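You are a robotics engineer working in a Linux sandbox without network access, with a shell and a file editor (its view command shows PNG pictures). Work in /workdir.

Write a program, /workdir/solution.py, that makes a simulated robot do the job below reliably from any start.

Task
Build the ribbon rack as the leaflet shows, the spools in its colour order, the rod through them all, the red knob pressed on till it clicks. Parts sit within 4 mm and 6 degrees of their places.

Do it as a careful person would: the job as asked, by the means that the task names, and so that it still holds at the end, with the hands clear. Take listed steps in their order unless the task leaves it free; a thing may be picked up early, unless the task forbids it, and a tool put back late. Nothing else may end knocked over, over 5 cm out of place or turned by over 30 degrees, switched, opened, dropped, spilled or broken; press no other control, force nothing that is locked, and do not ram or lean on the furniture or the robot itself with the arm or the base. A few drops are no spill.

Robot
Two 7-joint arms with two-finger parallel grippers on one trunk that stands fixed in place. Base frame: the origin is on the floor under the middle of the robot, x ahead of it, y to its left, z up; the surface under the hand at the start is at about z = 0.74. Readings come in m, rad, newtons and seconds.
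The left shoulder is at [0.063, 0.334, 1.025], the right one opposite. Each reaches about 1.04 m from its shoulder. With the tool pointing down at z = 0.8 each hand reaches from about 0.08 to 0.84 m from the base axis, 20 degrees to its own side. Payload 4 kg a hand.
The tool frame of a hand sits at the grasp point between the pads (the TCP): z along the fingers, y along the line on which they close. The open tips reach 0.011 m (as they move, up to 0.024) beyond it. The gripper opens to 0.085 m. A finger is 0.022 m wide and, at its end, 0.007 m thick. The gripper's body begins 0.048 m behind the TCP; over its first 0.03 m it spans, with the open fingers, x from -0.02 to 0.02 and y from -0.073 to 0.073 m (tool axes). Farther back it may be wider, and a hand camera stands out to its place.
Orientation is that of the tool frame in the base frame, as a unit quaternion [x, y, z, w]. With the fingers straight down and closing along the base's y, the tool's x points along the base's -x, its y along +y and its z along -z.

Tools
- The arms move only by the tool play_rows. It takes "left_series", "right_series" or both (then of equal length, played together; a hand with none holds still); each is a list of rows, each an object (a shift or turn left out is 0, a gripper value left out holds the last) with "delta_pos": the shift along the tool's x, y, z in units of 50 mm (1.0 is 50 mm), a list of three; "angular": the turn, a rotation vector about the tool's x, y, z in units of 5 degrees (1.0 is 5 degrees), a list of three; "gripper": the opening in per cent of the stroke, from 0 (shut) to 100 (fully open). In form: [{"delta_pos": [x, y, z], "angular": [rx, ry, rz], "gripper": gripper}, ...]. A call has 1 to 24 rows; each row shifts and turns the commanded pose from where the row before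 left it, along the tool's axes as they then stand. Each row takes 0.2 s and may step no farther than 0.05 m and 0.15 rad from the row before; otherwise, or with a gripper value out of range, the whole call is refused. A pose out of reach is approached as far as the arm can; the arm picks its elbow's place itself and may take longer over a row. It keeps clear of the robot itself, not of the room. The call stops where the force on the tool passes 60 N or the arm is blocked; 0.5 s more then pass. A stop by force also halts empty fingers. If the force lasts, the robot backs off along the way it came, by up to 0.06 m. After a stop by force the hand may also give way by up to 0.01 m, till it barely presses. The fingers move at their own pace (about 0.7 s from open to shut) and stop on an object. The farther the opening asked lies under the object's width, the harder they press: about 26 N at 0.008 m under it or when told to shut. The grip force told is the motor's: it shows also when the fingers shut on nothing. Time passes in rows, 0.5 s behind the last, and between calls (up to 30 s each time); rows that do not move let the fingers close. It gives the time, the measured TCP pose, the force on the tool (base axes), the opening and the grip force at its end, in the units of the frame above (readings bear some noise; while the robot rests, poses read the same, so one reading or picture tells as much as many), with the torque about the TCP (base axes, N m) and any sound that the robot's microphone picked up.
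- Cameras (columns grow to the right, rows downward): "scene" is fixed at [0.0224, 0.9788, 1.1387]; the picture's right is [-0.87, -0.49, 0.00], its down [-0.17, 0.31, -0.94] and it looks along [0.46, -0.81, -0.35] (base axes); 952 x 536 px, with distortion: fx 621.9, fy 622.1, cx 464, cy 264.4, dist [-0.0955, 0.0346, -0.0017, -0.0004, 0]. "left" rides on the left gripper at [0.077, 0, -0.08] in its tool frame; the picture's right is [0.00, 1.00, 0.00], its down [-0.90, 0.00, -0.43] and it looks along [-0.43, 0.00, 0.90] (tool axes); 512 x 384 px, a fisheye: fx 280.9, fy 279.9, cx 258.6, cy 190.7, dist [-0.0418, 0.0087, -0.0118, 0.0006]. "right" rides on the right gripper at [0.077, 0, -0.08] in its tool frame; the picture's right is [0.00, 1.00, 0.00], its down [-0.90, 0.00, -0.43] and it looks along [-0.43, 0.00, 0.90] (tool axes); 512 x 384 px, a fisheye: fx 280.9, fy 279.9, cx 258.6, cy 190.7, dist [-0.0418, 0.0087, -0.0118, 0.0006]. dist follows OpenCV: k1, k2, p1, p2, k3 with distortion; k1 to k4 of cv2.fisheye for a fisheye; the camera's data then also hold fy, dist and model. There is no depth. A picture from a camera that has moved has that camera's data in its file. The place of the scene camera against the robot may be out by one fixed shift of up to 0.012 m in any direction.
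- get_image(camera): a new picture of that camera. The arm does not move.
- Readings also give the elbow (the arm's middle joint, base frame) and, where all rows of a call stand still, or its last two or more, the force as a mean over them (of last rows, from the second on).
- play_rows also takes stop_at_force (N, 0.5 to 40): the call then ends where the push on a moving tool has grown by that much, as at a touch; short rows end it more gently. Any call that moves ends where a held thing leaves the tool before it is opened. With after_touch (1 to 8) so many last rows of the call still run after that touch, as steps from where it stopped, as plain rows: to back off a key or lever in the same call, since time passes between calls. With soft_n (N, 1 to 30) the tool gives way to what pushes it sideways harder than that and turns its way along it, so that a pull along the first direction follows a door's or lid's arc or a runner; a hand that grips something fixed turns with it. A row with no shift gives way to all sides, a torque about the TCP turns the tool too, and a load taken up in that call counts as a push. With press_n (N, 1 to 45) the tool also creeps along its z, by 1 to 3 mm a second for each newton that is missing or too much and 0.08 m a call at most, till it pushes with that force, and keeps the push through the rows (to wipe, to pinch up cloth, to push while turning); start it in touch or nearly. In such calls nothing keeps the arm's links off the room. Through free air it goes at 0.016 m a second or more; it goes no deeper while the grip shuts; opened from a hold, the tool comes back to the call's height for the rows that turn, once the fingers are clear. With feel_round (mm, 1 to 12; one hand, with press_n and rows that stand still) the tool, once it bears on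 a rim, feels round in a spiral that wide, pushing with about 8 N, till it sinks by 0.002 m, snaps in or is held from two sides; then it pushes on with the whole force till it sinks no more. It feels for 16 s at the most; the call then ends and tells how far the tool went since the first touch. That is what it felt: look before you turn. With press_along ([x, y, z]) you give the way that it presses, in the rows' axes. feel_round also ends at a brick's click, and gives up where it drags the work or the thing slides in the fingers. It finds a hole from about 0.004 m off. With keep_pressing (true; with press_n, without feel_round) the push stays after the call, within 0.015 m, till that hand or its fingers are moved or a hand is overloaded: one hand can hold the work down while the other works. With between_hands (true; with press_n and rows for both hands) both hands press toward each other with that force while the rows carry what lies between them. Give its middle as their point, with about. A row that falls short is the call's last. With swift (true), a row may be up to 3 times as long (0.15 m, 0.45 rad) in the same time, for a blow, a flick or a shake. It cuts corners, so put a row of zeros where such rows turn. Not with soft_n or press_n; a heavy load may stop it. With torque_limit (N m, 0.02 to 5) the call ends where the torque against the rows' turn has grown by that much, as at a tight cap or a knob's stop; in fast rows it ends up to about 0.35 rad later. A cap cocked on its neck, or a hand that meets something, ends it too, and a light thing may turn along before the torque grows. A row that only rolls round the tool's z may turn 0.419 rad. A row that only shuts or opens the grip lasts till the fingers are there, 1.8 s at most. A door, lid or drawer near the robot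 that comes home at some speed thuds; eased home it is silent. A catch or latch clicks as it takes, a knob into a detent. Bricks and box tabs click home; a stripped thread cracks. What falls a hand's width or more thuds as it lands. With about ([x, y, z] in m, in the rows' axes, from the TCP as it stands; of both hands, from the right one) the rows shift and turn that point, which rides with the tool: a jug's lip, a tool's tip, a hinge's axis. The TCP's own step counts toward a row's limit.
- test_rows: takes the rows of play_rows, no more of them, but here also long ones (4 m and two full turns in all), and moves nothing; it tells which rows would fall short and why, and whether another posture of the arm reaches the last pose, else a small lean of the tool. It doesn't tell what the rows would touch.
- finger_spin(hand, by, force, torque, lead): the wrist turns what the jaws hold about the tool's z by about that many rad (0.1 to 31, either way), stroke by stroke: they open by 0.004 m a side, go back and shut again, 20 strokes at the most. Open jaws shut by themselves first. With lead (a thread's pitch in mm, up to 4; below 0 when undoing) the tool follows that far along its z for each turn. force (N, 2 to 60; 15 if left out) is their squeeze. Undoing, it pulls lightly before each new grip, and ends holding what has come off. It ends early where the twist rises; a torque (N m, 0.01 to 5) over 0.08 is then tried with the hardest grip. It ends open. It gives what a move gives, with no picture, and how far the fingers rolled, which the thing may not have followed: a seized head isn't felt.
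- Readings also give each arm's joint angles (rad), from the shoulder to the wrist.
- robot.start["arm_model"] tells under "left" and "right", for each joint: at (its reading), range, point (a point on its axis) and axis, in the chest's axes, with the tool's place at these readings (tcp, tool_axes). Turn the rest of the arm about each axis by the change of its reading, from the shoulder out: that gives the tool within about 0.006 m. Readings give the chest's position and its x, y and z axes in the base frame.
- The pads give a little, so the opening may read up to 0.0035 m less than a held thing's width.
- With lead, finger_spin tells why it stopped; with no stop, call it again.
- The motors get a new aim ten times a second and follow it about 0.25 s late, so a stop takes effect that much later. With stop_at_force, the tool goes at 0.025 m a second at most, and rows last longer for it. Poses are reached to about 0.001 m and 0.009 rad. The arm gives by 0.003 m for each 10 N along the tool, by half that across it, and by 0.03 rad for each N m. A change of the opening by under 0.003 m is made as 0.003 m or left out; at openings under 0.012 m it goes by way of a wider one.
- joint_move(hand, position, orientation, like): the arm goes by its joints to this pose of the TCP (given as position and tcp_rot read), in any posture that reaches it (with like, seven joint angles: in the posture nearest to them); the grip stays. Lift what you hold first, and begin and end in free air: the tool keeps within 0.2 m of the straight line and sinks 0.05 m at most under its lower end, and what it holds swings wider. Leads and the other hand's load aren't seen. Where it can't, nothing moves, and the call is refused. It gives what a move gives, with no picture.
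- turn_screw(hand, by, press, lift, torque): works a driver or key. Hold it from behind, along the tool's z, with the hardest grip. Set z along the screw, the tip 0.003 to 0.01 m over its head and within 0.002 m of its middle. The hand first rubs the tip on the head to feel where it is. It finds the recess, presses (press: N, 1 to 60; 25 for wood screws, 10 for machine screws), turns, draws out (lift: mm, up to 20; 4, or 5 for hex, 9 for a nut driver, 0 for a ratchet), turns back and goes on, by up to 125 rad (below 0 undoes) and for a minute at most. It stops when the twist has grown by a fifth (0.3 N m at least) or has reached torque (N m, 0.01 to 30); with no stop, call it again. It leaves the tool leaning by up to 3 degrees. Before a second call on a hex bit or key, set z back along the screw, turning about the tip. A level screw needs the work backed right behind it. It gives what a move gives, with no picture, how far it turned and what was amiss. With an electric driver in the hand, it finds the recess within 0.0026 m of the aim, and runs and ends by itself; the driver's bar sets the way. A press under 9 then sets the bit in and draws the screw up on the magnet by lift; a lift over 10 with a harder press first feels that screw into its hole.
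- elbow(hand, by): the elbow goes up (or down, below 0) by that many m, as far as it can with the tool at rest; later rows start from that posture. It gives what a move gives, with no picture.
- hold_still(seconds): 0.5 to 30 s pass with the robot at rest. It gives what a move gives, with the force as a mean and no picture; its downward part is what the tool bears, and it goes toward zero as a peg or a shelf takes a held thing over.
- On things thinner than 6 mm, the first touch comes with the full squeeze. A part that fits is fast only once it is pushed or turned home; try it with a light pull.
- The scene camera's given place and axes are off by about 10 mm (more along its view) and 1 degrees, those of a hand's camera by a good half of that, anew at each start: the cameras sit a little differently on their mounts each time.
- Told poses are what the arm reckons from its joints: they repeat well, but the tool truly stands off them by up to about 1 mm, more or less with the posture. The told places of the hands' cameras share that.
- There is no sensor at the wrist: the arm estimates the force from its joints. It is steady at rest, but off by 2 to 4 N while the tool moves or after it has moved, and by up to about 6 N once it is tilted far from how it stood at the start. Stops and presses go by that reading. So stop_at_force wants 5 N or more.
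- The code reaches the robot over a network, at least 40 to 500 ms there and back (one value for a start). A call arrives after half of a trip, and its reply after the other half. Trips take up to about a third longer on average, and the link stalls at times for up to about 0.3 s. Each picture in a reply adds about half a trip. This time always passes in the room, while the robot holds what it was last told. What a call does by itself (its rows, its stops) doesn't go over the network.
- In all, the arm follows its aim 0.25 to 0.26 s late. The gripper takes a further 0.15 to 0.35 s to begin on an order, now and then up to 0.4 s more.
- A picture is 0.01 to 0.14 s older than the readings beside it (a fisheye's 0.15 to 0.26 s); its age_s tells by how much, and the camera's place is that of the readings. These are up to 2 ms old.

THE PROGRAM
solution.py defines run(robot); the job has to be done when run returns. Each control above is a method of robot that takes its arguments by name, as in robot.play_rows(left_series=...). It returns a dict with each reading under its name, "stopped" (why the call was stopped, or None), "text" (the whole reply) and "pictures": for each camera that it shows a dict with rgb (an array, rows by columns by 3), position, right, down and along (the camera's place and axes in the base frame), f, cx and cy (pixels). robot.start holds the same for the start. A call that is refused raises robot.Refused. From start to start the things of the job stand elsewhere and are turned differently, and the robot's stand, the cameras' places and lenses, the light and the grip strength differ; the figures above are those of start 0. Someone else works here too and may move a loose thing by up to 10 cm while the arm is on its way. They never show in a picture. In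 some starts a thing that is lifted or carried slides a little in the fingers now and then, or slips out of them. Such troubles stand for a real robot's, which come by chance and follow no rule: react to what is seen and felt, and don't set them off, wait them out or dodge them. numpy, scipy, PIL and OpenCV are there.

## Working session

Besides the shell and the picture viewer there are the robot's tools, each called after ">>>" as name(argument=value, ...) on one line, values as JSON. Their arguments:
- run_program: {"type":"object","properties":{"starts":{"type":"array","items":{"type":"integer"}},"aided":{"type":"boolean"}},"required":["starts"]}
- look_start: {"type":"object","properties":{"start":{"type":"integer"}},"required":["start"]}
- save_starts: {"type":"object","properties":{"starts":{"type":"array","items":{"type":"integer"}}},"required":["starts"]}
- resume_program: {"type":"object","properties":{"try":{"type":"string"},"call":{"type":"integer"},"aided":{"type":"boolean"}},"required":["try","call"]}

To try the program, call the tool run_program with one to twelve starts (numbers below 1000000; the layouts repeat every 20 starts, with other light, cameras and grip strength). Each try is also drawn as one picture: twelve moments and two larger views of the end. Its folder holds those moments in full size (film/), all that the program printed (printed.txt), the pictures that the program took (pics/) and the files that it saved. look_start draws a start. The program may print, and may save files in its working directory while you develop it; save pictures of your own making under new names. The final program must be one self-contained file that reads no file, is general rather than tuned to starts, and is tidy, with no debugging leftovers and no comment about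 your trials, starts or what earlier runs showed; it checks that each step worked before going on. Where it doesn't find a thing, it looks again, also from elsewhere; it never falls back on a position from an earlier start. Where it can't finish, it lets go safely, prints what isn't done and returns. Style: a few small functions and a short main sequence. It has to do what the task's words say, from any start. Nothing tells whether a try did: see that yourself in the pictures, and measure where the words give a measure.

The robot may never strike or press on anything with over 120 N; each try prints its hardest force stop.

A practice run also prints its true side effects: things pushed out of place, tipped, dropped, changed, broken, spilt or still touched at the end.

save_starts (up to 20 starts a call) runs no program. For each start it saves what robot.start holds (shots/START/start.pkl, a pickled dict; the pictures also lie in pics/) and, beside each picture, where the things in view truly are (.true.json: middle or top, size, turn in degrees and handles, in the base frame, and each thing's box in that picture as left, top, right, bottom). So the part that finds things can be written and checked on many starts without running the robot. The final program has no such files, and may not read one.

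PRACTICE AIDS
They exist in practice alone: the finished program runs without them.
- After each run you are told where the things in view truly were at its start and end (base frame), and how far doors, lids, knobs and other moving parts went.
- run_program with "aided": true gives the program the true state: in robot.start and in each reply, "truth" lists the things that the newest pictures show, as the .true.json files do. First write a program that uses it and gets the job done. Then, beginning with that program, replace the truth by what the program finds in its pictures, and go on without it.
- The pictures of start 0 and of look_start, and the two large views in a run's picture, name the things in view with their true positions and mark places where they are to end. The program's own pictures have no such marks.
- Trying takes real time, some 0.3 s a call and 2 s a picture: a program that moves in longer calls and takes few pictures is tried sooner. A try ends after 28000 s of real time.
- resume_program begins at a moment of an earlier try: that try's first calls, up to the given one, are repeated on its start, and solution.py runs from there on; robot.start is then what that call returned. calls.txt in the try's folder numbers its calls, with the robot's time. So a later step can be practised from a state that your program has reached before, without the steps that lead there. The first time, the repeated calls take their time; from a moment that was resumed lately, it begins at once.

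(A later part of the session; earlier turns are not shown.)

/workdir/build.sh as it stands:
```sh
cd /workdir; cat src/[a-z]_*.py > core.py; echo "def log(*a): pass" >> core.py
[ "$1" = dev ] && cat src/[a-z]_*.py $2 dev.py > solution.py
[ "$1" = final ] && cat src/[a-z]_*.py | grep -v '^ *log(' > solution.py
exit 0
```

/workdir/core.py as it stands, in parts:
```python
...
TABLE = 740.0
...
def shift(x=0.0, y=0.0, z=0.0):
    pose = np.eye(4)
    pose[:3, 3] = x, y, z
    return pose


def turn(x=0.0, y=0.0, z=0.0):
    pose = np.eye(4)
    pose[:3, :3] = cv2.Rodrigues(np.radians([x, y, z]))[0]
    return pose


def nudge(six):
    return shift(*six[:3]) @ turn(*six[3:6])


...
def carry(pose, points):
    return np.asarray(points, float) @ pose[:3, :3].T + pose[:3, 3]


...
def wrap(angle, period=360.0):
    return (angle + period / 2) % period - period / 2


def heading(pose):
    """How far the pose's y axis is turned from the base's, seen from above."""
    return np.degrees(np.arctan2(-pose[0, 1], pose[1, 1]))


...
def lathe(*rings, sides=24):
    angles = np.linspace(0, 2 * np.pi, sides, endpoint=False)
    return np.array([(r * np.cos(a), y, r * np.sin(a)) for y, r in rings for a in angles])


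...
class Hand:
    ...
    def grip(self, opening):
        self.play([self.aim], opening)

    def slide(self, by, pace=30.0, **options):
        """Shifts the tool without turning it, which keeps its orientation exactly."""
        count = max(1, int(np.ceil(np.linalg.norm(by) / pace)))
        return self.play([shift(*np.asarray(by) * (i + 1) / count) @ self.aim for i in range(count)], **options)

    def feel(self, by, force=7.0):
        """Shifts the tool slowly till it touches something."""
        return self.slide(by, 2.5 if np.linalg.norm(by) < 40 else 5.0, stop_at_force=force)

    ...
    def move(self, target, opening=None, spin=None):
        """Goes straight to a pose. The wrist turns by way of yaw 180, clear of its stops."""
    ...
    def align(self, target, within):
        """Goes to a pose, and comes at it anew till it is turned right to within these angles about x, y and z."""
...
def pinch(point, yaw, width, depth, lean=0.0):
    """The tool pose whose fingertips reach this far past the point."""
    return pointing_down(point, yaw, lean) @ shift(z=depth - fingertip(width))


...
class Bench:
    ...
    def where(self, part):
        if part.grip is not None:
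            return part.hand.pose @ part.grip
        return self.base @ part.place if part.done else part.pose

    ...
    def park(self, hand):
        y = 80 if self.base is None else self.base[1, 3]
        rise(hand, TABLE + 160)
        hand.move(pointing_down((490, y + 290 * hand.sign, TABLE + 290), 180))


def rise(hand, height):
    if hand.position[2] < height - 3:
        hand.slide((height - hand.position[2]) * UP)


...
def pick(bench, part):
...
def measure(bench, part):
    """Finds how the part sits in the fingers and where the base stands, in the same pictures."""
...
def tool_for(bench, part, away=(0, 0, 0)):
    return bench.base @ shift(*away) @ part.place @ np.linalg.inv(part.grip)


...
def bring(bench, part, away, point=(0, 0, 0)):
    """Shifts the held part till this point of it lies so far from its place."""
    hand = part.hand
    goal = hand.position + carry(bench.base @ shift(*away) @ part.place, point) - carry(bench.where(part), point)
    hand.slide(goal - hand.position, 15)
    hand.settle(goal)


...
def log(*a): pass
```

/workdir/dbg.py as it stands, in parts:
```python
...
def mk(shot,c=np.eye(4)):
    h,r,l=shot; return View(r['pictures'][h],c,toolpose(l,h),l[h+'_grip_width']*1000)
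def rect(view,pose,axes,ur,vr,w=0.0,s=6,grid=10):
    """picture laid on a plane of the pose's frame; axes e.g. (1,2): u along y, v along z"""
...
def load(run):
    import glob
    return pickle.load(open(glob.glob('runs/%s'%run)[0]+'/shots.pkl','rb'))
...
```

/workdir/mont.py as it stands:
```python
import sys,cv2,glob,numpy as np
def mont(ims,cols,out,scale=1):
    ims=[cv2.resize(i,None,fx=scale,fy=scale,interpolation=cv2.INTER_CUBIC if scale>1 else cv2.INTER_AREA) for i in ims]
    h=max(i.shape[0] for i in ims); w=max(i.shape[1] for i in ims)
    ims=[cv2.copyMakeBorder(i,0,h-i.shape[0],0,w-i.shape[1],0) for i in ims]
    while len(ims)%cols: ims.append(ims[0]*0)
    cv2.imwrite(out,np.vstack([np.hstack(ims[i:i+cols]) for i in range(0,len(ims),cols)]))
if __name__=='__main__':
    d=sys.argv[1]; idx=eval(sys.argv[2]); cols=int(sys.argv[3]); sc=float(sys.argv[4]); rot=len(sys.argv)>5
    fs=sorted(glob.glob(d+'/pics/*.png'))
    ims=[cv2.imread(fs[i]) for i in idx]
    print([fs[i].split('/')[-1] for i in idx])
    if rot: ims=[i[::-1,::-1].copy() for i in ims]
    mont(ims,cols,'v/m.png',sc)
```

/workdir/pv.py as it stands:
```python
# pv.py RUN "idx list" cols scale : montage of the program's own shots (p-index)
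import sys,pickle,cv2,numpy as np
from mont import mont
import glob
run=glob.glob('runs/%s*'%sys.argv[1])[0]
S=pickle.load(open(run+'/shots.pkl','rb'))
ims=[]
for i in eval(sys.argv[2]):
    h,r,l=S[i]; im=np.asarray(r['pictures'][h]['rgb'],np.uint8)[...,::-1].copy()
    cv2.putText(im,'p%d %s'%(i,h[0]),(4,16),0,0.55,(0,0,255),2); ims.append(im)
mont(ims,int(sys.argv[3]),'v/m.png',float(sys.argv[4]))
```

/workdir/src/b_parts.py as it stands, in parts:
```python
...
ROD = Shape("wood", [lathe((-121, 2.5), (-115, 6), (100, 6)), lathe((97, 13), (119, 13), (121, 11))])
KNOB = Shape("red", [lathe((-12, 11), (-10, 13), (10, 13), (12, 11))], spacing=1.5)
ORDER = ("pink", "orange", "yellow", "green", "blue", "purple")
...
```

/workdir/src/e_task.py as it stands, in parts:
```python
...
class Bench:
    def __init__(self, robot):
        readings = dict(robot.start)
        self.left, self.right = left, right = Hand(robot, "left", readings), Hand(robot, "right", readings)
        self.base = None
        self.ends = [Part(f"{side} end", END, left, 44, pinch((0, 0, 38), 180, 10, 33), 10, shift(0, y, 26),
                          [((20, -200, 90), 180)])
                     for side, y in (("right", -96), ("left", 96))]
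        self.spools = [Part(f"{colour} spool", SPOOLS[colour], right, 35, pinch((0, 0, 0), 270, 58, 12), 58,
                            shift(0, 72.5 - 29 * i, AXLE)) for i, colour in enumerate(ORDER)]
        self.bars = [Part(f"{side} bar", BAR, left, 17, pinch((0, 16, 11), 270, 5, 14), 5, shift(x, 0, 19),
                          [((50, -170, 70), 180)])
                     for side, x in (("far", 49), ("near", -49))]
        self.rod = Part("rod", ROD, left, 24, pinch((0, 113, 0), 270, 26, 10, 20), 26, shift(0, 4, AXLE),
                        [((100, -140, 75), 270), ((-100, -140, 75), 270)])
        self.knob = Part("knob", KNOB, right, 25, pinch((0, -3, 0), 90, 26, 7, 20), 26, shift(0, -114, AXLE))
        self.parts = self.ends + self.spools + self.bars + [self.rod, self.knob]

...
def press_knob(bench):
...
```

View /workdir/v/m.png

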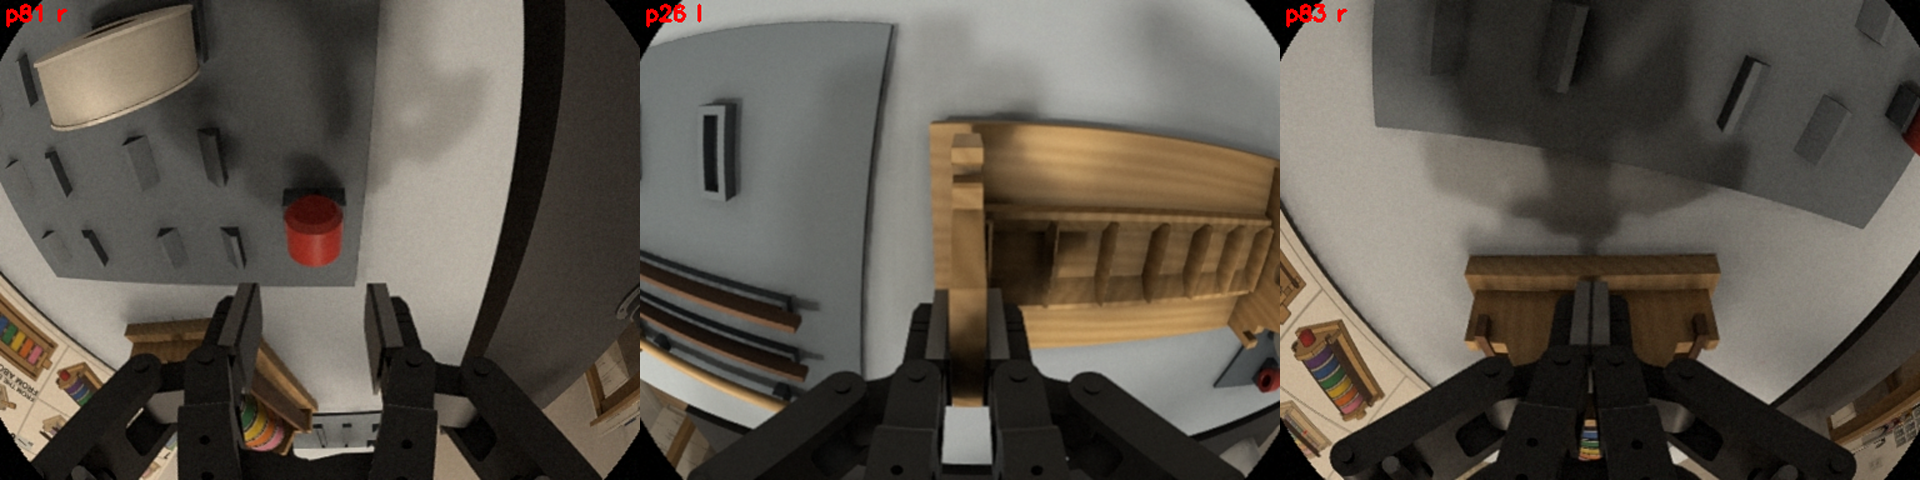

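```bash
cd /workdir && cat > ik.py <<'EOF'
from dbg import *
import json,glob
def truth(k):
    T={}
    for f in glob.glob('shots/%d/pics/*.true.json'%k):
        d=json.load(open(f))
        for t in (d if isinstance(d,list) else d['things']): T[(t['name'],tuple(t['centre']))]=t
    return list(T.values())
def dist(tool,sign): return np.linalg.norm(carry(tool,(0,0,-309.5))-np.array([61,334*sign,1025]))
if __name__=='__main__':
  for k in range(20):
    T={t['name']:t for t in truth(k)}
    b=T['ribbon rack base']; B=shift(*np.array(b['centre'])*1000)@turn(z=wrap(b['yaw']+90,180))
    out=[k,B[:2,3],round(heading(B))]
    if 'red end knob' in T:
        n=T['red end knob']; K=shift(*np.array(n['centre'])*1000)@turn(z=wrap(T['ribbon spool board']['yaw'],90))
        out+=['knob',K[:2,3],round(heading(K)),[round(dist(K@pinch((0,-3,0),90,26,7,l),-1)) for l in (0,10,20)]]
    out+=['place',[round(dist(B@shift(0,-114,30)@pinch((0,-3,0),90,26,7,l),-1)) for l in (10,20)]]
    if 'spool rod' in T:
        r=T['spool rod']; R=shift(*np.array(r['centre'])*1000)@turn(z=wrap(T['guide bar']['yaw'],90))
        out+=['rod',R[:2,3],round(heading(R)),[round(dist(R@pinch((0,113,0),270,26,10,l),1)) for l in (0,10,20)]]
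    out+=['entry',[round(min(dist(B@shift(0,y,30)@pinch((0,113,0),270,26,10,l),1) for y in (0,100,180,250))) for l in (0,10,20)]]
    print(*out)
EOF
python ik.py
```

```text
Traceback (most recent call last):
  File "/workdir/ik.py", line 16, in <module>
    n=T['red end knob']; K=shift(*np.array(n['centre'])*1000)@turn(z=wrap(T['ribbon spool board']['yaw'],90))
                                                                          ~^^^^^^^^^^^^^^^^^^^^^^
KeyError: 'ribbon spool board'
```

```bash
cd /workdir && sed -i "s/T\['ribbon spool board'\]\['yaw'\]/n['yaw']/" ik.py && python ik.py
```

```text
0 [428. 185.] -7 knob [299. -57.] -4 [369, 325, 286] place [496, 452] rod [295. 487.] 4 [354, 395, 437] entry [391, 396, 406]
1 [545.  71.] -1 knob [ 375. -215.] 13 [342, 339, 343] place [540, 516] rod [391. 377.] -6 [381, 411, 444] entry [497, 495, 493]
2 [425.  20.] 3 knob [ 294. -195.] -10 [277, 244, 220] place [422, 402] rod [298. 328.] -8 [281, 312, 346] entry [358, 356, 353]
3 [538. 176.] 1 knob [ 381. -118.] 16 [391, 377, 370] place [592, 561] rod [388. 454.] 0 [406, 440, 476] entry [483, 480, 482]
4 [477.  62.] 3 knob [ 336. -181.] 7 [320, 304, 295] place [486, 464] rod [333. 346.] 11 [286, 304, 329] entry [409, 409, 407]
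5 [496.  69.] -4 knob [ 342. -199.] 18 [318, 315, 321] place [488, 459] rod [342. 377.] 0 [327, 357, 390] entry [460, 460, 457]
6 [546.  75.] -9 knob [ 404. -145.] -13 [395, 360, 330] place [522, 490] rod [385. 365.] 2 [356, 380, 408] entry [527, 525, 525]
7 [545.  60.] 19 knob [ 390. -179.] 3 [369, 351, 341] place [593, 590] rod [395. 379.] 3 [369, 393, 421] entry [381, 376, 374]
8 [438.  70.] -4 knob [ 300. -157.] 0 [303, 273, 251] place [439, 407] rod [292. 351.] 4 [265, 293, 325] entry [404, 403, 400]
9 [436.  39.] -6 knob [ 306. -210.] -5 [281, 256, 240] place [417, 386] rod [282. 334.] 1 [254, 282, 314] entry [414, 411, 410]
10 [421. 110.] -15 knob [ 277. -182.] 23 [272, 265, 269] place [427, 380] rod [283. 406.] -1 [297, 335, 374] entry [414, 416, 423]
11 [440.  72.] 3 knob [ 281. -189.] 14 [271, 257, 254] place [459, 434] rod [297. 366.] -1 [285, 317, 353] entry [374, 373, 372]
12 [472. 133.] 10 knob [ 331. -158.] 15 [328, 315, 310] place [537, 516] rod [340. 433.] -1 [357, 393, 431] entry [380, 378, 378]
13 [541.  64.] -9 knob [ 416. -149.] -20 [404, 364, 328] place [513, 481] rod [386. 378.] 5 [357, 380, 408] entry [523, 523, 521]
14 [445.  62.] -3 knob [ 323. -156.] -12 [321, 283, 251] place [443, 413] rod [298. 353.] 11 [259, 282, 310] entry [408, 405, 404]
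15 [425. 107.] -5 knob [ 300. -102.] -15 [337, 290, 246] place [447, 410] rod [291. 411.] 2 [302, 338, 376] entry [392, 391, 389]
16 [488.  11.] 3 knob [ 318. -272.] 21 [273, 285, 305] place [475, 459] rod [348. 291.] 23 [258, 254, 261] entry [418, 417, 415]
17 [541.  56.] 12 knob [ 377. -189.] 3 [353, 336, 327] place [567, 557] rod [385. 381.] -7 [379, 410, 444] entry [420, 419, 418]
18 [487.  24.] 10 knob [ 330. -228.] 12 [296, 292, 297] place [499, 489] rod [332. 305.] 5 [281, 297, 320] entry [375, 375, 372]
19 [532.  71.] -9 knob [ 400. -163.] -5 [384, 357, 337] place [508, 475] rod [394. 380.] -8 [388, 419, 454] entry [514, 512, 512]
```

```bash
cd /workdir && cat > t6.py <<'EOF'
from dbg import *
S=load('007_start2')
cr=nudge([3.99,1.95,-7.28,0.38,0.19,-0.18]); cl=nudge([1.53,-0.93,-0.97,-0.11,-0.95,0.06])
K=shift(294,-195,765)@turn(z=-10.5)
ims=[rect(mk(S[81],cr),K,(0,2),(-30,30),(-30,30),-12,8),rect(mk(S[81],cr),K,(0,1),(-30,30),(-30,30),-6,8),
rect(mk(S[54],cr),K,(1,2),(-30,30),(-30,30),15,8),rect(mk(S[44],cr),K,(0,2),(-30,30),(-30,30),12,8)]
mont(ims,4,'v/m.png',1)
EOF
python t6.py
```

```text
(no output)
```

View /workdir/v/m.png

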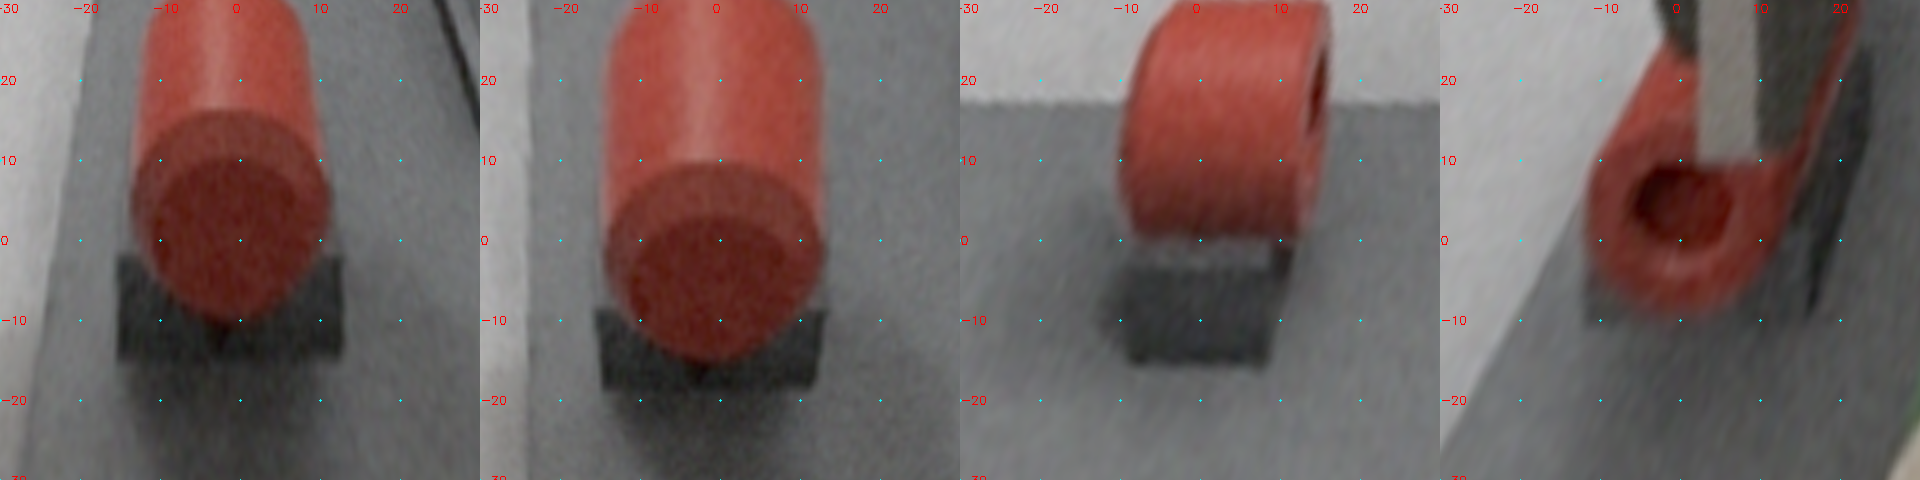

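```bash
cd /workdir
python - <<'EOF'
s=open('src/e_task.py').read()
s=s.replace("pinch((0, -3, 0), 90, 26, 7, 20)","pinch((0, -3, 0), 270, 26, 4.5, -5)").replace("pinch((0, 113, 0), 270, 26, 10, 20)","pinch((0, 113, 0), 270, 26, 9, 15)")
open('src/e_task.py','w').write(s)
s=open('src/b_parts.py').read()
s=s.replace("lathe((-12, 11), (-10, 13), (10, 13), (12, 11))","lathe((-12, 9.5), (-8.5, 13), (12, 13))")
open('src/b_parts.py','w').write(s)
EOF
cat > res.py <<'EOF'
def run(robot):
    b=Bench(robot); b.right.correction=nudge([3.99,1.95,-7.28,0.38,0.19,-0.18]); b.left.correction=nudge([1.53,-0.93,-0.97,-0.11,-0.95,0.06])
    b.base=shift(423.9,18.2,754)@turn(z=2.9)
    for p in b.parts: p.done=True; p.pose=np.eye(4)
    b.knob.done=False; b.knob.pose=shift(293,-195,765)@turn(z=-11)
    press_knob(b)
EOF
sh build.sh dev res.py; sed -n 346,350p runs/007_start2/calls.txt | cut -c1-150
```

```text
346 472.0 s get_image
347 474.9 s play_rows
348 475.2 s get_image
349 475.6 s get_image
350 479.6 s play_rows
```

>>> resume_program(try="007_start2", call=349, aided=true)

```text
start 2: the program ran to its end; ended at 519 s after 28 calls; force stops 0; side effects: none; picture: runs/008_start2/film.png
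truly, at the start (base frame, m): ribbon rack base middle [0.425, 0.02, 0.754], turned -87.0 degrees; rack end middle [0.487, 0.352, 0.784], turned -98.0 degrees; guide bar middle [0.389, 0.315, 0.757], turned -98.0 degrees; rack end middle [0.473, 0.253, 0.784], turned -98.0 degrees; guide bar middle [0.345, 0.321, 0.757], turned -98.0 degrees; pink ribbon spool middle [0.353, -0.237, 0.775], turned 169.0 degrees; orange ribbon spool middle [0.462, -0.197, 0.775], turned 169.0 degrees; yellow ribbon spool middle [0.439, -0.315, 0.775], turned 169.0 degrees; green ribbon spool middle [0.364, -0.178, 0.775], turned 169.0 degrees; blue ribbon spool middle [0.33, -0.355, 0.775], turned 169.0 degrees; purple ribbon spool middle [0.451, -0.256, 0.775], turned 169.0 degrees; spool rod middle [0.298, 0.328, 0.764], turned -112.0 degrees; red end knob middle [0.294, -0.195, 0.765], turned 80.0 degrees; white ribbon spool middle [0.341, -0.296, 0.775], turned 169.0 degrees; ribbon spool board middle [0.376, -0.272, 0.75], turned -101.0 degrees; ribbon rack leaflet middle [0.7, 0.016, 0.873], turned -85.0 degrees
truly, at the end (base frame, m): ribbon rack base middle [0.425, 0.021, 0.754], turned -87.0 degrees; rack end middle [0.421, 0.117, 0.78], turned -87.0 degrees; guide bar middle [0.474, 0.024, 0.773], turned -87.0 degrees; rack end middle [0.43, -0.075, 0.78], turned -87.0 degrees; guide bar middle [0.377, 0.018, 0.773], turned -87.0 degrees; pink ribbon spool middle [0.423, 0.092, 0.783], turned -177.0 degrees; orange ribbon spool middle [0.424, 0.064, 0.783], turned -177.0 degrees; yellow ribbon spool middle [0.426, 0.036, 0.783], turned -177.0 degrees; green ribbon spool middle [0.427, 0.006, 0.783], turned -177.0 degrees; blue ribbon spool middle [0.428, -0.022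, 0.783], turned -177.0 degrees; purple ribbon spool middle [0.43, -0.052, 0.783], turned -177.0 degrees; spool rod middle [0.425, 0.025, 0.783], turned 3.0 degrees; red end knob middle [0.43, -0.095, 0.783], turned 3.0 degrees; white ribbon spool middle [0.342, -0.296, 0.775], turned 169.0 degrees; rack parts board middle [0.41, 0.312, 0.75], turned -98.0 degrees; ribbon spool board middle [0.376, -0.272, 0.75], turned -101.0 degrees
```

```bash
cd /workdir && cat runs/008_start2/log.txt | cut -c1-200; tail -14 runs/008_start2/trace.txt | cut -c1-330; python pv.py 008_start2 "[2,3,4]" 3 1.25
```

```text
#2 p0 pick knob 0.93 [0.24 -1.2 -0.02 -0 0 0.12] <293.0 -196.2 765.0 h-10.88>{red end k [294, -195, 765] y47.0 t90}
#4 p1 pick knob 0.93 [0.13 -0.6 0.01 -0 -0 0] <293.0 -196.8 765.0 h-10.88>{red end k [294, -195, 765] y47.0 t90}
#9 p1 gripped None 26.10 [0.16 0.53 0.55 -0.41 0.16 0.23]
#14 p2 measure knob [-0.36 -0.59 -1.1 0.05 2.7 -0.15] [0.02 -0.46 -0] [0 0 0] [41 6] [46 6] <431.6 -125.0 785.7 h3.07>{red end k [432, -124, 785] y-164.0 t90}
#18 p2 knob True [0.53 -0.76 0.02 -0.21 -0.5 -0.09] <430.3 -96.8 784.0 h2.81>{red end k [431, -95, 783] y-85.0 t87}
#20 p3 knob False [1.38 5.13 0.65 -1.1 -0.55 -0.33] <430.8 -90.9 784.7 h2.56>{red end k [432, -90, 784] y-85.0 t87}
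#22 p4 pull False [0.96 3.52 -0.01 -0.54 -0.48 -0.17] <430.5 -92.5 784.0 h2.73>{red end k [431, -91, 784] y-84.0 t87}
15 t497.1 r [431.9 -130.4 801.8] [0.688, 0.725, 0.018, -0.011] F[0.0, -0.8, -1.1] w0.0261  
16 t498.1 r [431.2 -122.2 801.8] [0.689, 0.725, 0.016, -0.011] F[0.9, 0.4, -1.9] w0.0261  
17 t499.0 r [431.3 -122.3 802] [0.689, 0.725, 0.017, -0.011] F[0.8, 0.4, -1.9] w0.0261  
18 t502.3 r [430.9 -101 801.9] [0.69, 0.723, 0.016, -0.01] F[1.7, -0.9, -1.5] w0.0261 {'stop_at_force': 7.0} ["stopped in row 12 (right hand): the force on the tool changed by as much as was asked; the commanded pose now lies on the row's line, as far along as the tool got"]
19 picture p3 right
20 t504.6 r [431.4 -94.8 802.6] [0.692, 0.722, 0.011, -0.004] F[0.3, -14.0, 2.4] w0.0261 {'stop_at_force': 30} 
21 picture p4 right
22 t506.4 r [431.1 -96.6 801.9] [0.691, 0.723, 0.014, -0.008] F[1.2, -7.4, 0.7] w0.0261 {'stop_at_force': 6} 
23 t507.5 r [430 -92.7 801.9] [0.691, 0.722, 0.015, -0.012] F[-1.1, 0.1, -0.3] w0.0399  
24 t509.2 r [429.4 -92.8 900.4] [0.691, 0.722, 0.015, -0.012] F[-0.9, 1.3, -0.5] w0.0399  
25 t512.4 r [489.9 -272.9 1029.7] [1.0, -0.002, 0.002, 0.0] F[0.6, 0.4, -1.4] w0.0399  
26 t513.8 l [420.2 141.4 796.2] [0.68, 0.713, -0.119, 0.126] F[-0.6, 2.3, 0.0] w0.0403  
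27 t515.3 l [419.5 141.7 900.7] [0.68, 0.713, -0.118, 0.126] F[-0.8, 1.3, -1.4] w0.0403  
28 t519.1 l [490.4 307.8 1029.2] [1.0, -0.002, 0.002, 0.0] F[-0.2, 1.0, 0.6] w0.0403  
```

View /workdir/v/m.png

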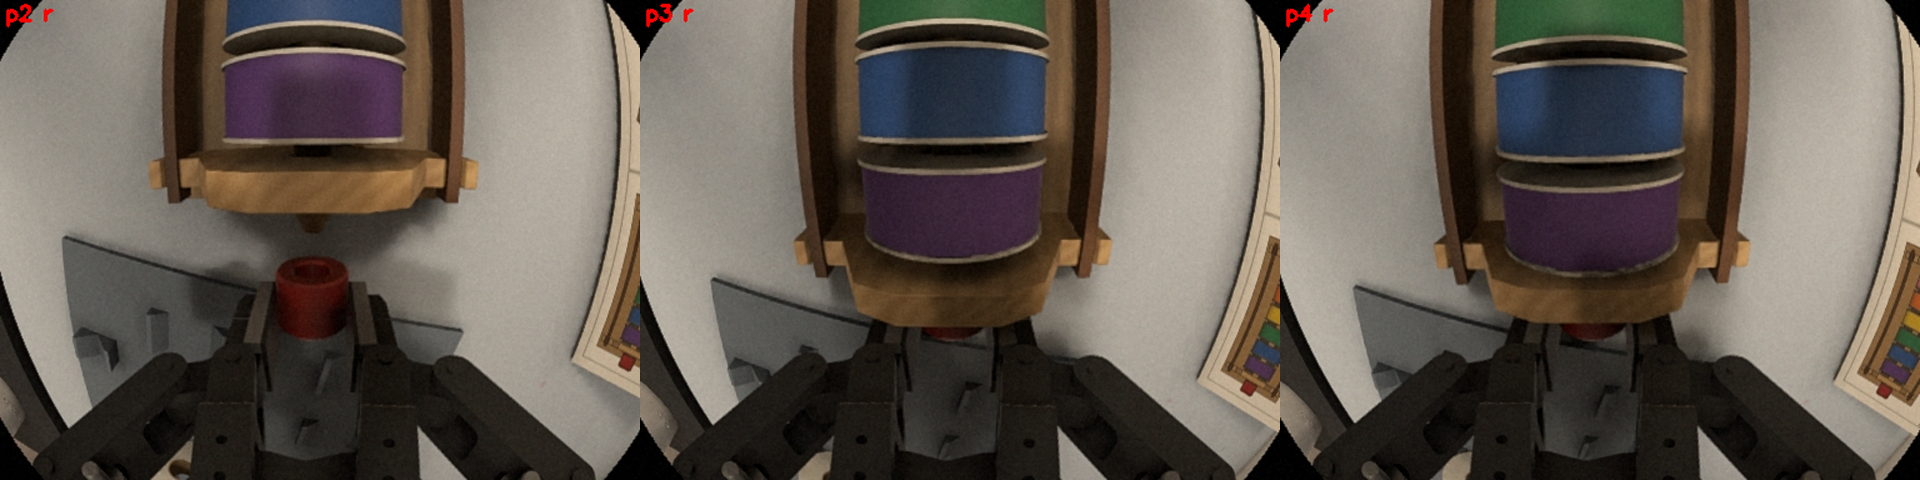

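```bash
cd /workdir && cat > res.py <<'EOF'
def run(robot):
    b=Bench(robot); b.right.correction=nudge([3.99,1.95,-7.28,0.38,0.19,-0.18]); b.left.correction=nudge([1.53,-0.93,-0.97,-0.11,-0.95,0.06])
    b.base=shift(423.9,18.2,754)@turn(z=2.9)
    for p in b.parts: p.done=True; p.pose=np.eye(4)
    b.knob.done=False; b.knob.pose=shift(293,-195,765)@turn(z=-11)
    bench=b
    knob, hand = bench.knob, bench.right
    pick(bench, knob)
    rise(hand, TABLE + 110)
    hand.move(tool_for(bench, knob, (0, -30, 55)))
    hand.move(tool_for(bench, knob, (0, -30, 0)))
    measure(bench, knob)
    hand.align(tool_for(bench, knob, (0, -30, 0)), (1, 1, 1))
    bring(bench, knob, (0, -22, 0), (0, 12, 0))
    stop = hand.feel(bench.base[:3, 1] * 28)
    ax=b.base[:3,1]
    for i in range(10):
        for h in (b.right,b.left):
            h.slide(-h.sign*2*ax); 
            log(i,h.readings['text'].split('\n')[-3:] if 'click' in h.readings['text'] else '',[k for k in h.readings if 'sound' in k], h.readings['right_contact_force'],h.readings['left_contact_force'],b.where(knob),b.where(b.rod))
        if abs(h.readings['right_contact_force'][1])>30: break
    for j in range(i+5):
        for h in (b.right,b.left):
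            h.slide(h.sign*2*ax); 
        log(j, h.readings['right_contact_force'],h.readings['left_contact_force'],b.where(knob),b.where(b.rod))
    for hand in (bench.right, bench.left):
        hand.grip(40)
        bench.park(hand)
EOF
sh build.sh dev res.py
```

```text
(no output)
```

>>> resume_program(try="007_start2", call=349, aided=true)

```text
start 2: the program ran to its end; ended at 562 s after 76 calls; force stops 0; side effects: none; picture: runs/009_start2/film.png
truly, at the start (base frame, m): ribbon rack base middle [0.425, 0.02, 0.754], turned -87.0 degrees; rack end middle [0.487, 0.352, 0.784], turned -98.0 degrees; guide bar middle [0.389, 0.315, 0.757], turned -98.0 degrees; rack end middle [0.473, 0.253, 0.784], turned -98.0 degrees; guide bar middle [0.345, 0.321, 0.757], turned -98.0 degrees; pink ribbon spool middle [0.353, -0.237, 0.775], turned 169.0 degrees; orange ribbon spool middle [0.462, -0.197, 0.775], turned 169.0 degrees; yellow ribbon spool middle [0.439, -0.315, 0.775], turned 169.0 degrees; green ribbon spool middle [0.364, -0.178, 0.775], turned 169.0 degrees; blue ribbon spool middle [0.33, -0.355, 0.775], turned 169.0 degrees; purple ribbon spool middle [0.451, -0.256, 0.775], turned 169.0 degrees; spool rod middle [0.298, 0.328, 0.764], turned -112.0 degrees; red end knob middle [0.294, -0.195, 0.765], turned 80.0 degrees; white ribbon spool middle [0.341, -0.296, 0.775], turned 169.0 degrees; ribbon spool board middle [0.376, -0.272, 0.75], turned -101.0 degrees; ribbon rack leaflet middle [0.7, 0.016, 0.873], turned -85.0 degrees
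truly, at the end (base frame, m): ribbon rack base middle [0.426, 0.017, 0.754], turned -88.0 degrees; rack end middle [0.421, 0.113, 0.78], turned -87.0 degrees; guide bar middle [0.474, 0.019, 0.773], turned -87.0 degrees; rack end middle [0.43, -0.078, 0.78], turned -88.0 degrees; guide bar middle [0.377, 0.015, 0.773], turned -87.0 degrees; pink ribbon spool middle [0.424, 0.089, 0.783], turned -177.0 degrees; orange ribbon spool middle [0.425, 0.06, 0.783], turned -177.0 degrees; yellow ribbon spool middle [0.426, 0.033, 0.783], turned -178.0 degrees; green ribbon spool middle [0.427, 0.003, 0.783], turned -178.0 degrees; blue ribbon spool middle [0.429, -0.025, 0.783], turned -178.0 degrees; purple ribbon spool middle [0.43, -0.055, 0.783], turned -178.0 degrees; spool rod middle [0.424, 0.035, 0.783], turned 3.0 degrees; red end knob middle [0.464, -0.106, 0.753], turned -175.0 degrees; white ribbon spool middle [0.339, -0.295, 0.775], turned -11.0 degrees; rack parts board middle [0.41, 0.312, 0.75], turned -98.0 degrees; ribbon spool board middle [0.375, -0.271, 0.75], turned -101.0 degrees
```

```bash
cd /workdir && cat runs/009_start2/log.txt | cut -c1-330; grep -i -e click -e sound -e heard runs/009_start2/trace.txt | cut -c1-300
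```

```text
#2 p0 pick knob 0.96 [-0.05 -0.88 -0.02 0 -0 -0.13] <292.8 -195.9 765.0 h-11.13>{red end k [294, -195, 765] y47.0 t90}
#4 p1 pick knob 0.96 [0.36 -0.49 0.03 0 0 0.44] <293.0 -196.4 765.0 h-10.69>{red end k [294, -195, 765] y47.0 t90}
#11 p1 gripped None 26.10 [-0.49 -0.7 0.3 -0.46 -0.15 0.5]
#16 p2 measure knob [-0.33 -0.72 -2.01 0.06 2.95 -0.42] [0.04 -0.78 0.06] [0 0 0] [41 6] [46 7] <430.0 -125.2 786.3 h3.10>{red end k [431, -124, 785] y117.0 t90}
#23 p2 0  [] [1.4, -1.9, 2.0] [0.1, 3.0, -0.1] <430.5 -102.8 784.7 h2.68>{red end k [431, -101, 783] y-90.0 t87} <423.7 21.4 784.0 h2.96>{spool rod [425, 26, 784] y10.0 t90}
#24 p2 0  [] [1.0, -2.4, 2.1] [-0.9, 6.4, 0.1] <430.5 -103.3 784.6 h2.68>{red end k [431, -102, 783] y-91.0 t87} <423.7 21.4 784.0 h2.96>{spool rod [425, 25, 784] y11.0 t90}
#25 p2 1  [] [-0.2, -2.4, 3.3] [-0.4, 1.5, -1.7] <430.0 -99.9 784.7 h2.84>{red end k [431, -99, 783] y-90.0 t87} <423.7 21.4 784.0 h2.96>{spool rod [425, 24, 783] y8.0 t90}
#26 p2 1  [] [-0.3, -3.3, 3.6] [-1.4, 4.2, -0.2] <430.2 -100.4 784.6 h2.68>{red end k [431, -99, 783] y-91.0 t87} <423.7 21.4 784.0 h2.96>{spool rod [425, 23, 783] y8.0 t90}
#27 p2 2  [] [-0.1, -4.3, 3.2] [-0.2, 4.1, -0.8] <430.2 -99.4 784.6 h2.68>{red end k [431, -98, 783] y-91.0 t87} <423.7 21.4 784.0 h2.96>{spool rod [425, 22, 783] y8.0 t90}
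#28 p2 2  [] [0.1, -5.0, 3.3] [-1.6, 7.2, 0.6] <430.3 -99.7 784.6 h2.68>{red end k [431, -98, 783] y-92.0 t87} <423.7 21.4 784.0 h2.96>{spool rod [426, 22, 783] y8.0 t90}
#29 p2 3  [] [1.0, -7.0, 3.7] [-1.6, 7.2, 0.0] <430.3 -99.6 784.5 h2.60>{red end k [431, -98, 783] y-91.0 t88} <423.7 21.4 784.0 h2.96>{spool rod [426, 22, 783] y7.0 t90}
#30 p2 3  [] [0.9, -7.7, 3.4] [-1.8, 9.9, 0.4] <430.2 -99.8 784.4 h2.60>{red end k [431, -98, 783] y-91.0 t88} <423.7 21.4 784.0 h2.96>{spool rod [426, 22, 784] y10.0 t90}
#31 p2 4  [] [1.1, -9.6, 3.7] [-1.6, 9.9, 0.1] <430.2 -99.7 784.3 h2.68>{red end k [431, -98, 783] y-94.0 t89} <423.7 21.4 784.0 h2.96>{spool rod [426, 21, 784] y9.0 t90}
#32 p2 4  [] [1.1, -9.9, 3.8] [-1.5, 11.9, 0.4] <430.3 -99.8 784.2 h2.68>{red end k [431, -99, 783] y-94.0 t89} <423.7 21.4 784.0 h2.96>{spool rod [426, 21, 783] y8.0 t90}
#33 p2 5  [] [0.8, -12.0, 5.0] [-1.6, 12.5, 0.2] <430.5 -99.6 784.1 h2.52>{red end k [431, -98, 783] y-104.0 t90} <423.7 21.4 784.0 h2.96>{spool rod [426, 21, 783] y8.0 t90}
#34 p2 5  [] [1.0, -12.2, 4.9] [-2.3, 15.8, 0.5] <430.6 -99.8 784.1 h2.52>{red end k [431, -99, 783] y-111.0 t90} <423.7 21.4 784.0 h2.96>{spool rod [426, 21, 783] y9.0 t90}
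#35 p2 6  [] [0.5, -15.3, 3.8] [-2.6, 16.4, 1.2] <430.6 -99.8 784.1 h2.36>{red end k [431, -99, 783] y-130.0 t90} <423.7 21.4 784.0 h2.96>{spool rod [426, 21, 783] y7.0 t90}
#36 p2 6  [] [0.7, -16.0, 3.8] [-3.6, 19.3, 2.7] <430.7 -99.9 784.1 h2.36>{red end k [431, -99, 783] y-128.0 t90} <423.7 21.4 784.0 h2.96>{spool rod [426, 21, 783] y7.0 t90}
#37 p2 7  [] [0.6, -16.8, 6.5] [-3.4, 19.8, 2.1] <430.4 -99.0 783.9 h2.36>{red end k [431, -98, 783] y119.0 t90} <423.7 21.4 784.0 h2.96>{spool rod [426, 21, 783] y8.0 t90}
#38 p2 7  [] [1.3, -16.6, 5.8] [-3.4, 21.7, 3.5] <430.7 -99.1 783.9 h2.52>{red end k [432, -98, 783] y120.0 t90} <423.7 21.4 784.0 h2.96>{spool rod [426, 21, 783] y8.0 t90}
#39 p2 8  [] [1.5, -18.7, 5.8] [-3.4, 21.6, 3.3] <430.7 -98.6 783.8 h2.36>{red end k [432, -98, 783] y115.0 t90} <423.7 21.4 784.0 h2.96>{spool rod [426, 21, 783] y8.0 t90}
#40 p2 8  [] [1.5, -18.5, 5.7] [-3.0, 21.4, 1.2] <430.7 -98.6 783.8 h2.36>{red end k [432, -98, 783] y102.0 t90} <423.7 21.4 784.0 h2.96>{spool rod [426, 21, 783] y8.0 t90}
#41 p2 9  [] [2.1, -20.2, 7.4] [-3.2, 21.6, 1.5] <430.7 -97.2 783.4 h2.36>{red end k [432, -98, 783] y90.0 t90} <423.7 21.4 784.0 h2.96>{spool rod [426, 21, 783] y8.0 t90}
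#42 p2 9  [] [3.0, -20.5, 5.8] [-3.3, 24.3, 1.9] <430.8 -97.5 783.4 h2.36>{red end k [432, -99, 783] y75.0 t90} <423.7 21.4 784.0 h2.96>{spool rod [427, 20, 784] y8.0 t90}
#44 p2 0 [3.5, -18.3, 4.6] [-3.3, 20.5, 3.3] <430.9 -97.9 783.1 h2.36>{red end k [432, -99, 783] y67.0 t90} <423.7 21.4 784.0 h2.96>{spool rod [427, 20, 783] y7.0 t90}
#46 p2 1 [3.1, -16.1, 4.1] [-1.4, 17.0, 0.7] <430.9 -97.7 783.1 h2.35>{red end k [432, -99, 783] y65.0 t90} <423.7 21.4 784.0 h2.96>{spool rod [427, 20, 784] y7.0 t90}
#48 p2 2 [3.1, -12.9, 3.6] [-1.6, 12.5, 0.2] <430.9 -97.5 783.3 h2.52>{red end k [432, -99, 783] y68.0 t90} <423.7 21.4 784.0 h2.96>{spool rod [427, 20, 784] y7.0 t90}
#50 p2 3 [3.4, -9.1, 2.4] [-1.6, 10.4, 1.3] <430.5 -97.5 783.3 h2.52>{red end k [431, -99, 783] y68.0 t90} <423.7 21.4 784.0 h2.96>{spool rod [426, 20, 784] y6.0 t90}
#52 p2 4 [2.3, -6.4, 2.0] [-2.0, 6.7, -1.0] <429.8 -97.6 783.5 h2.68>{red end k [431, -99, 783] y76.0 t90} <423.7 21.4 784.0 h2.96>{spool rod [426, 20, 784] y8.0 t90}
#54 p2 5 [1.5, -3.2, 1.6] [-1.6, 3.1, -1.4] <429.5 -97.1 783.6 h2.68>{red end k [430, -99, 783] y79.0 t90} <423.7 21.4 784.0 h2.96>{spool rod [425, 20, 784] y7.0 t90}
#56 p2 6 [0.4, 1.2, -0.3] [-2.1, -0.1, -1.7] <429.3 -97.0 783.7 h2.68>{red end k [430, -99, 783] y80.0 t90} <423.7 21.4 784.0 h2.96>{spool rod [425, 20, 784] y8.0 t90}
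#58 p2 7 [0.0, 5.9, -0.6] [-1.7, -4.7, -0.7] <429.6 -96.5 784.2 h2.85>{red end k [430, -98, 784] y75.0 t90} <423.7 21.4 784.0 h2.96>{spool rod [425, 21, 784] y5.0 t90}
#60 p2 8 [0.1, 8.5, -0.6] [-1.1, -7.3, -1.7] <429.5 -96.9 784.5 h3.01>{red end k [430, -98, 784] y74.0 t90} <423.7 21.4 784.0 h2.96>{spool rod [425, 21, 784] y6.0 t90}
#62 p2 9 [-1.1, 11.5, -0.8] [-0.4, -10.9, -1.5] <429.4 -96.1 784.6 h3.09>{red end k [430, -97, 784] y68.0 t90} <423.7 21.4 784.0 h2.96>{spool rod [425, 21, 785] y7.0 t90}
#64 p2 10 [-1.6, 13.2, -0.4] [0.7, -14.2, -1.3] <429.5 -96.2 785.0 h3.25>{red end k [430, -98, 785] y41.0 t90} <423.7 21.4 784.0 h2.96>{spool rod [425, 21, 785] y4.0 t90}
#66 p2 11 [-2.1, 16.3, -1.6] [2.0, -17.9, -1.0] <429.4 -96.0 785.2 h3.25>{red end k [430, -97, 785] y44.0 t90} <423.7 21.4 784.0 h2.96>{spool rod [425, 22, 785] y5.0 t90}
#68 p2 12 [0.7, -0.8, -1.6] [0.9, 0.1, -1.6] <429.7 -109.6 783.2 h2.93>{red end k [430, -111, 783] y-87.0 t89} <423.7 21.4 784.0 h2.96>{spool rod [425, 32, 784] y2.0 t90}
#70 p2 13 [-0.7, -1.4, -2.3] [0.7, 1.0, -1.4] <430.1 -112.0 783.5 h2.85>{red end k [431, -113, 783] y-85.0 t89} <423.7 21.4 784.0 h2.96>{yellow ri [426, 33, 783] y-178.0 t90}
37 t517.8 r [431.2 -102.8 801] [0.695, 0.719, 0.005, -0.002] F[0.6, -16.8, 6.5] w0.0261  ['heard: snap']
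68 t547.1 l [419.6 147 795.7] [0.68, 0.712, -0.118, 0.126] F[0.9, 0.1, -1.6] w0.0257  ['heard: pop']
```

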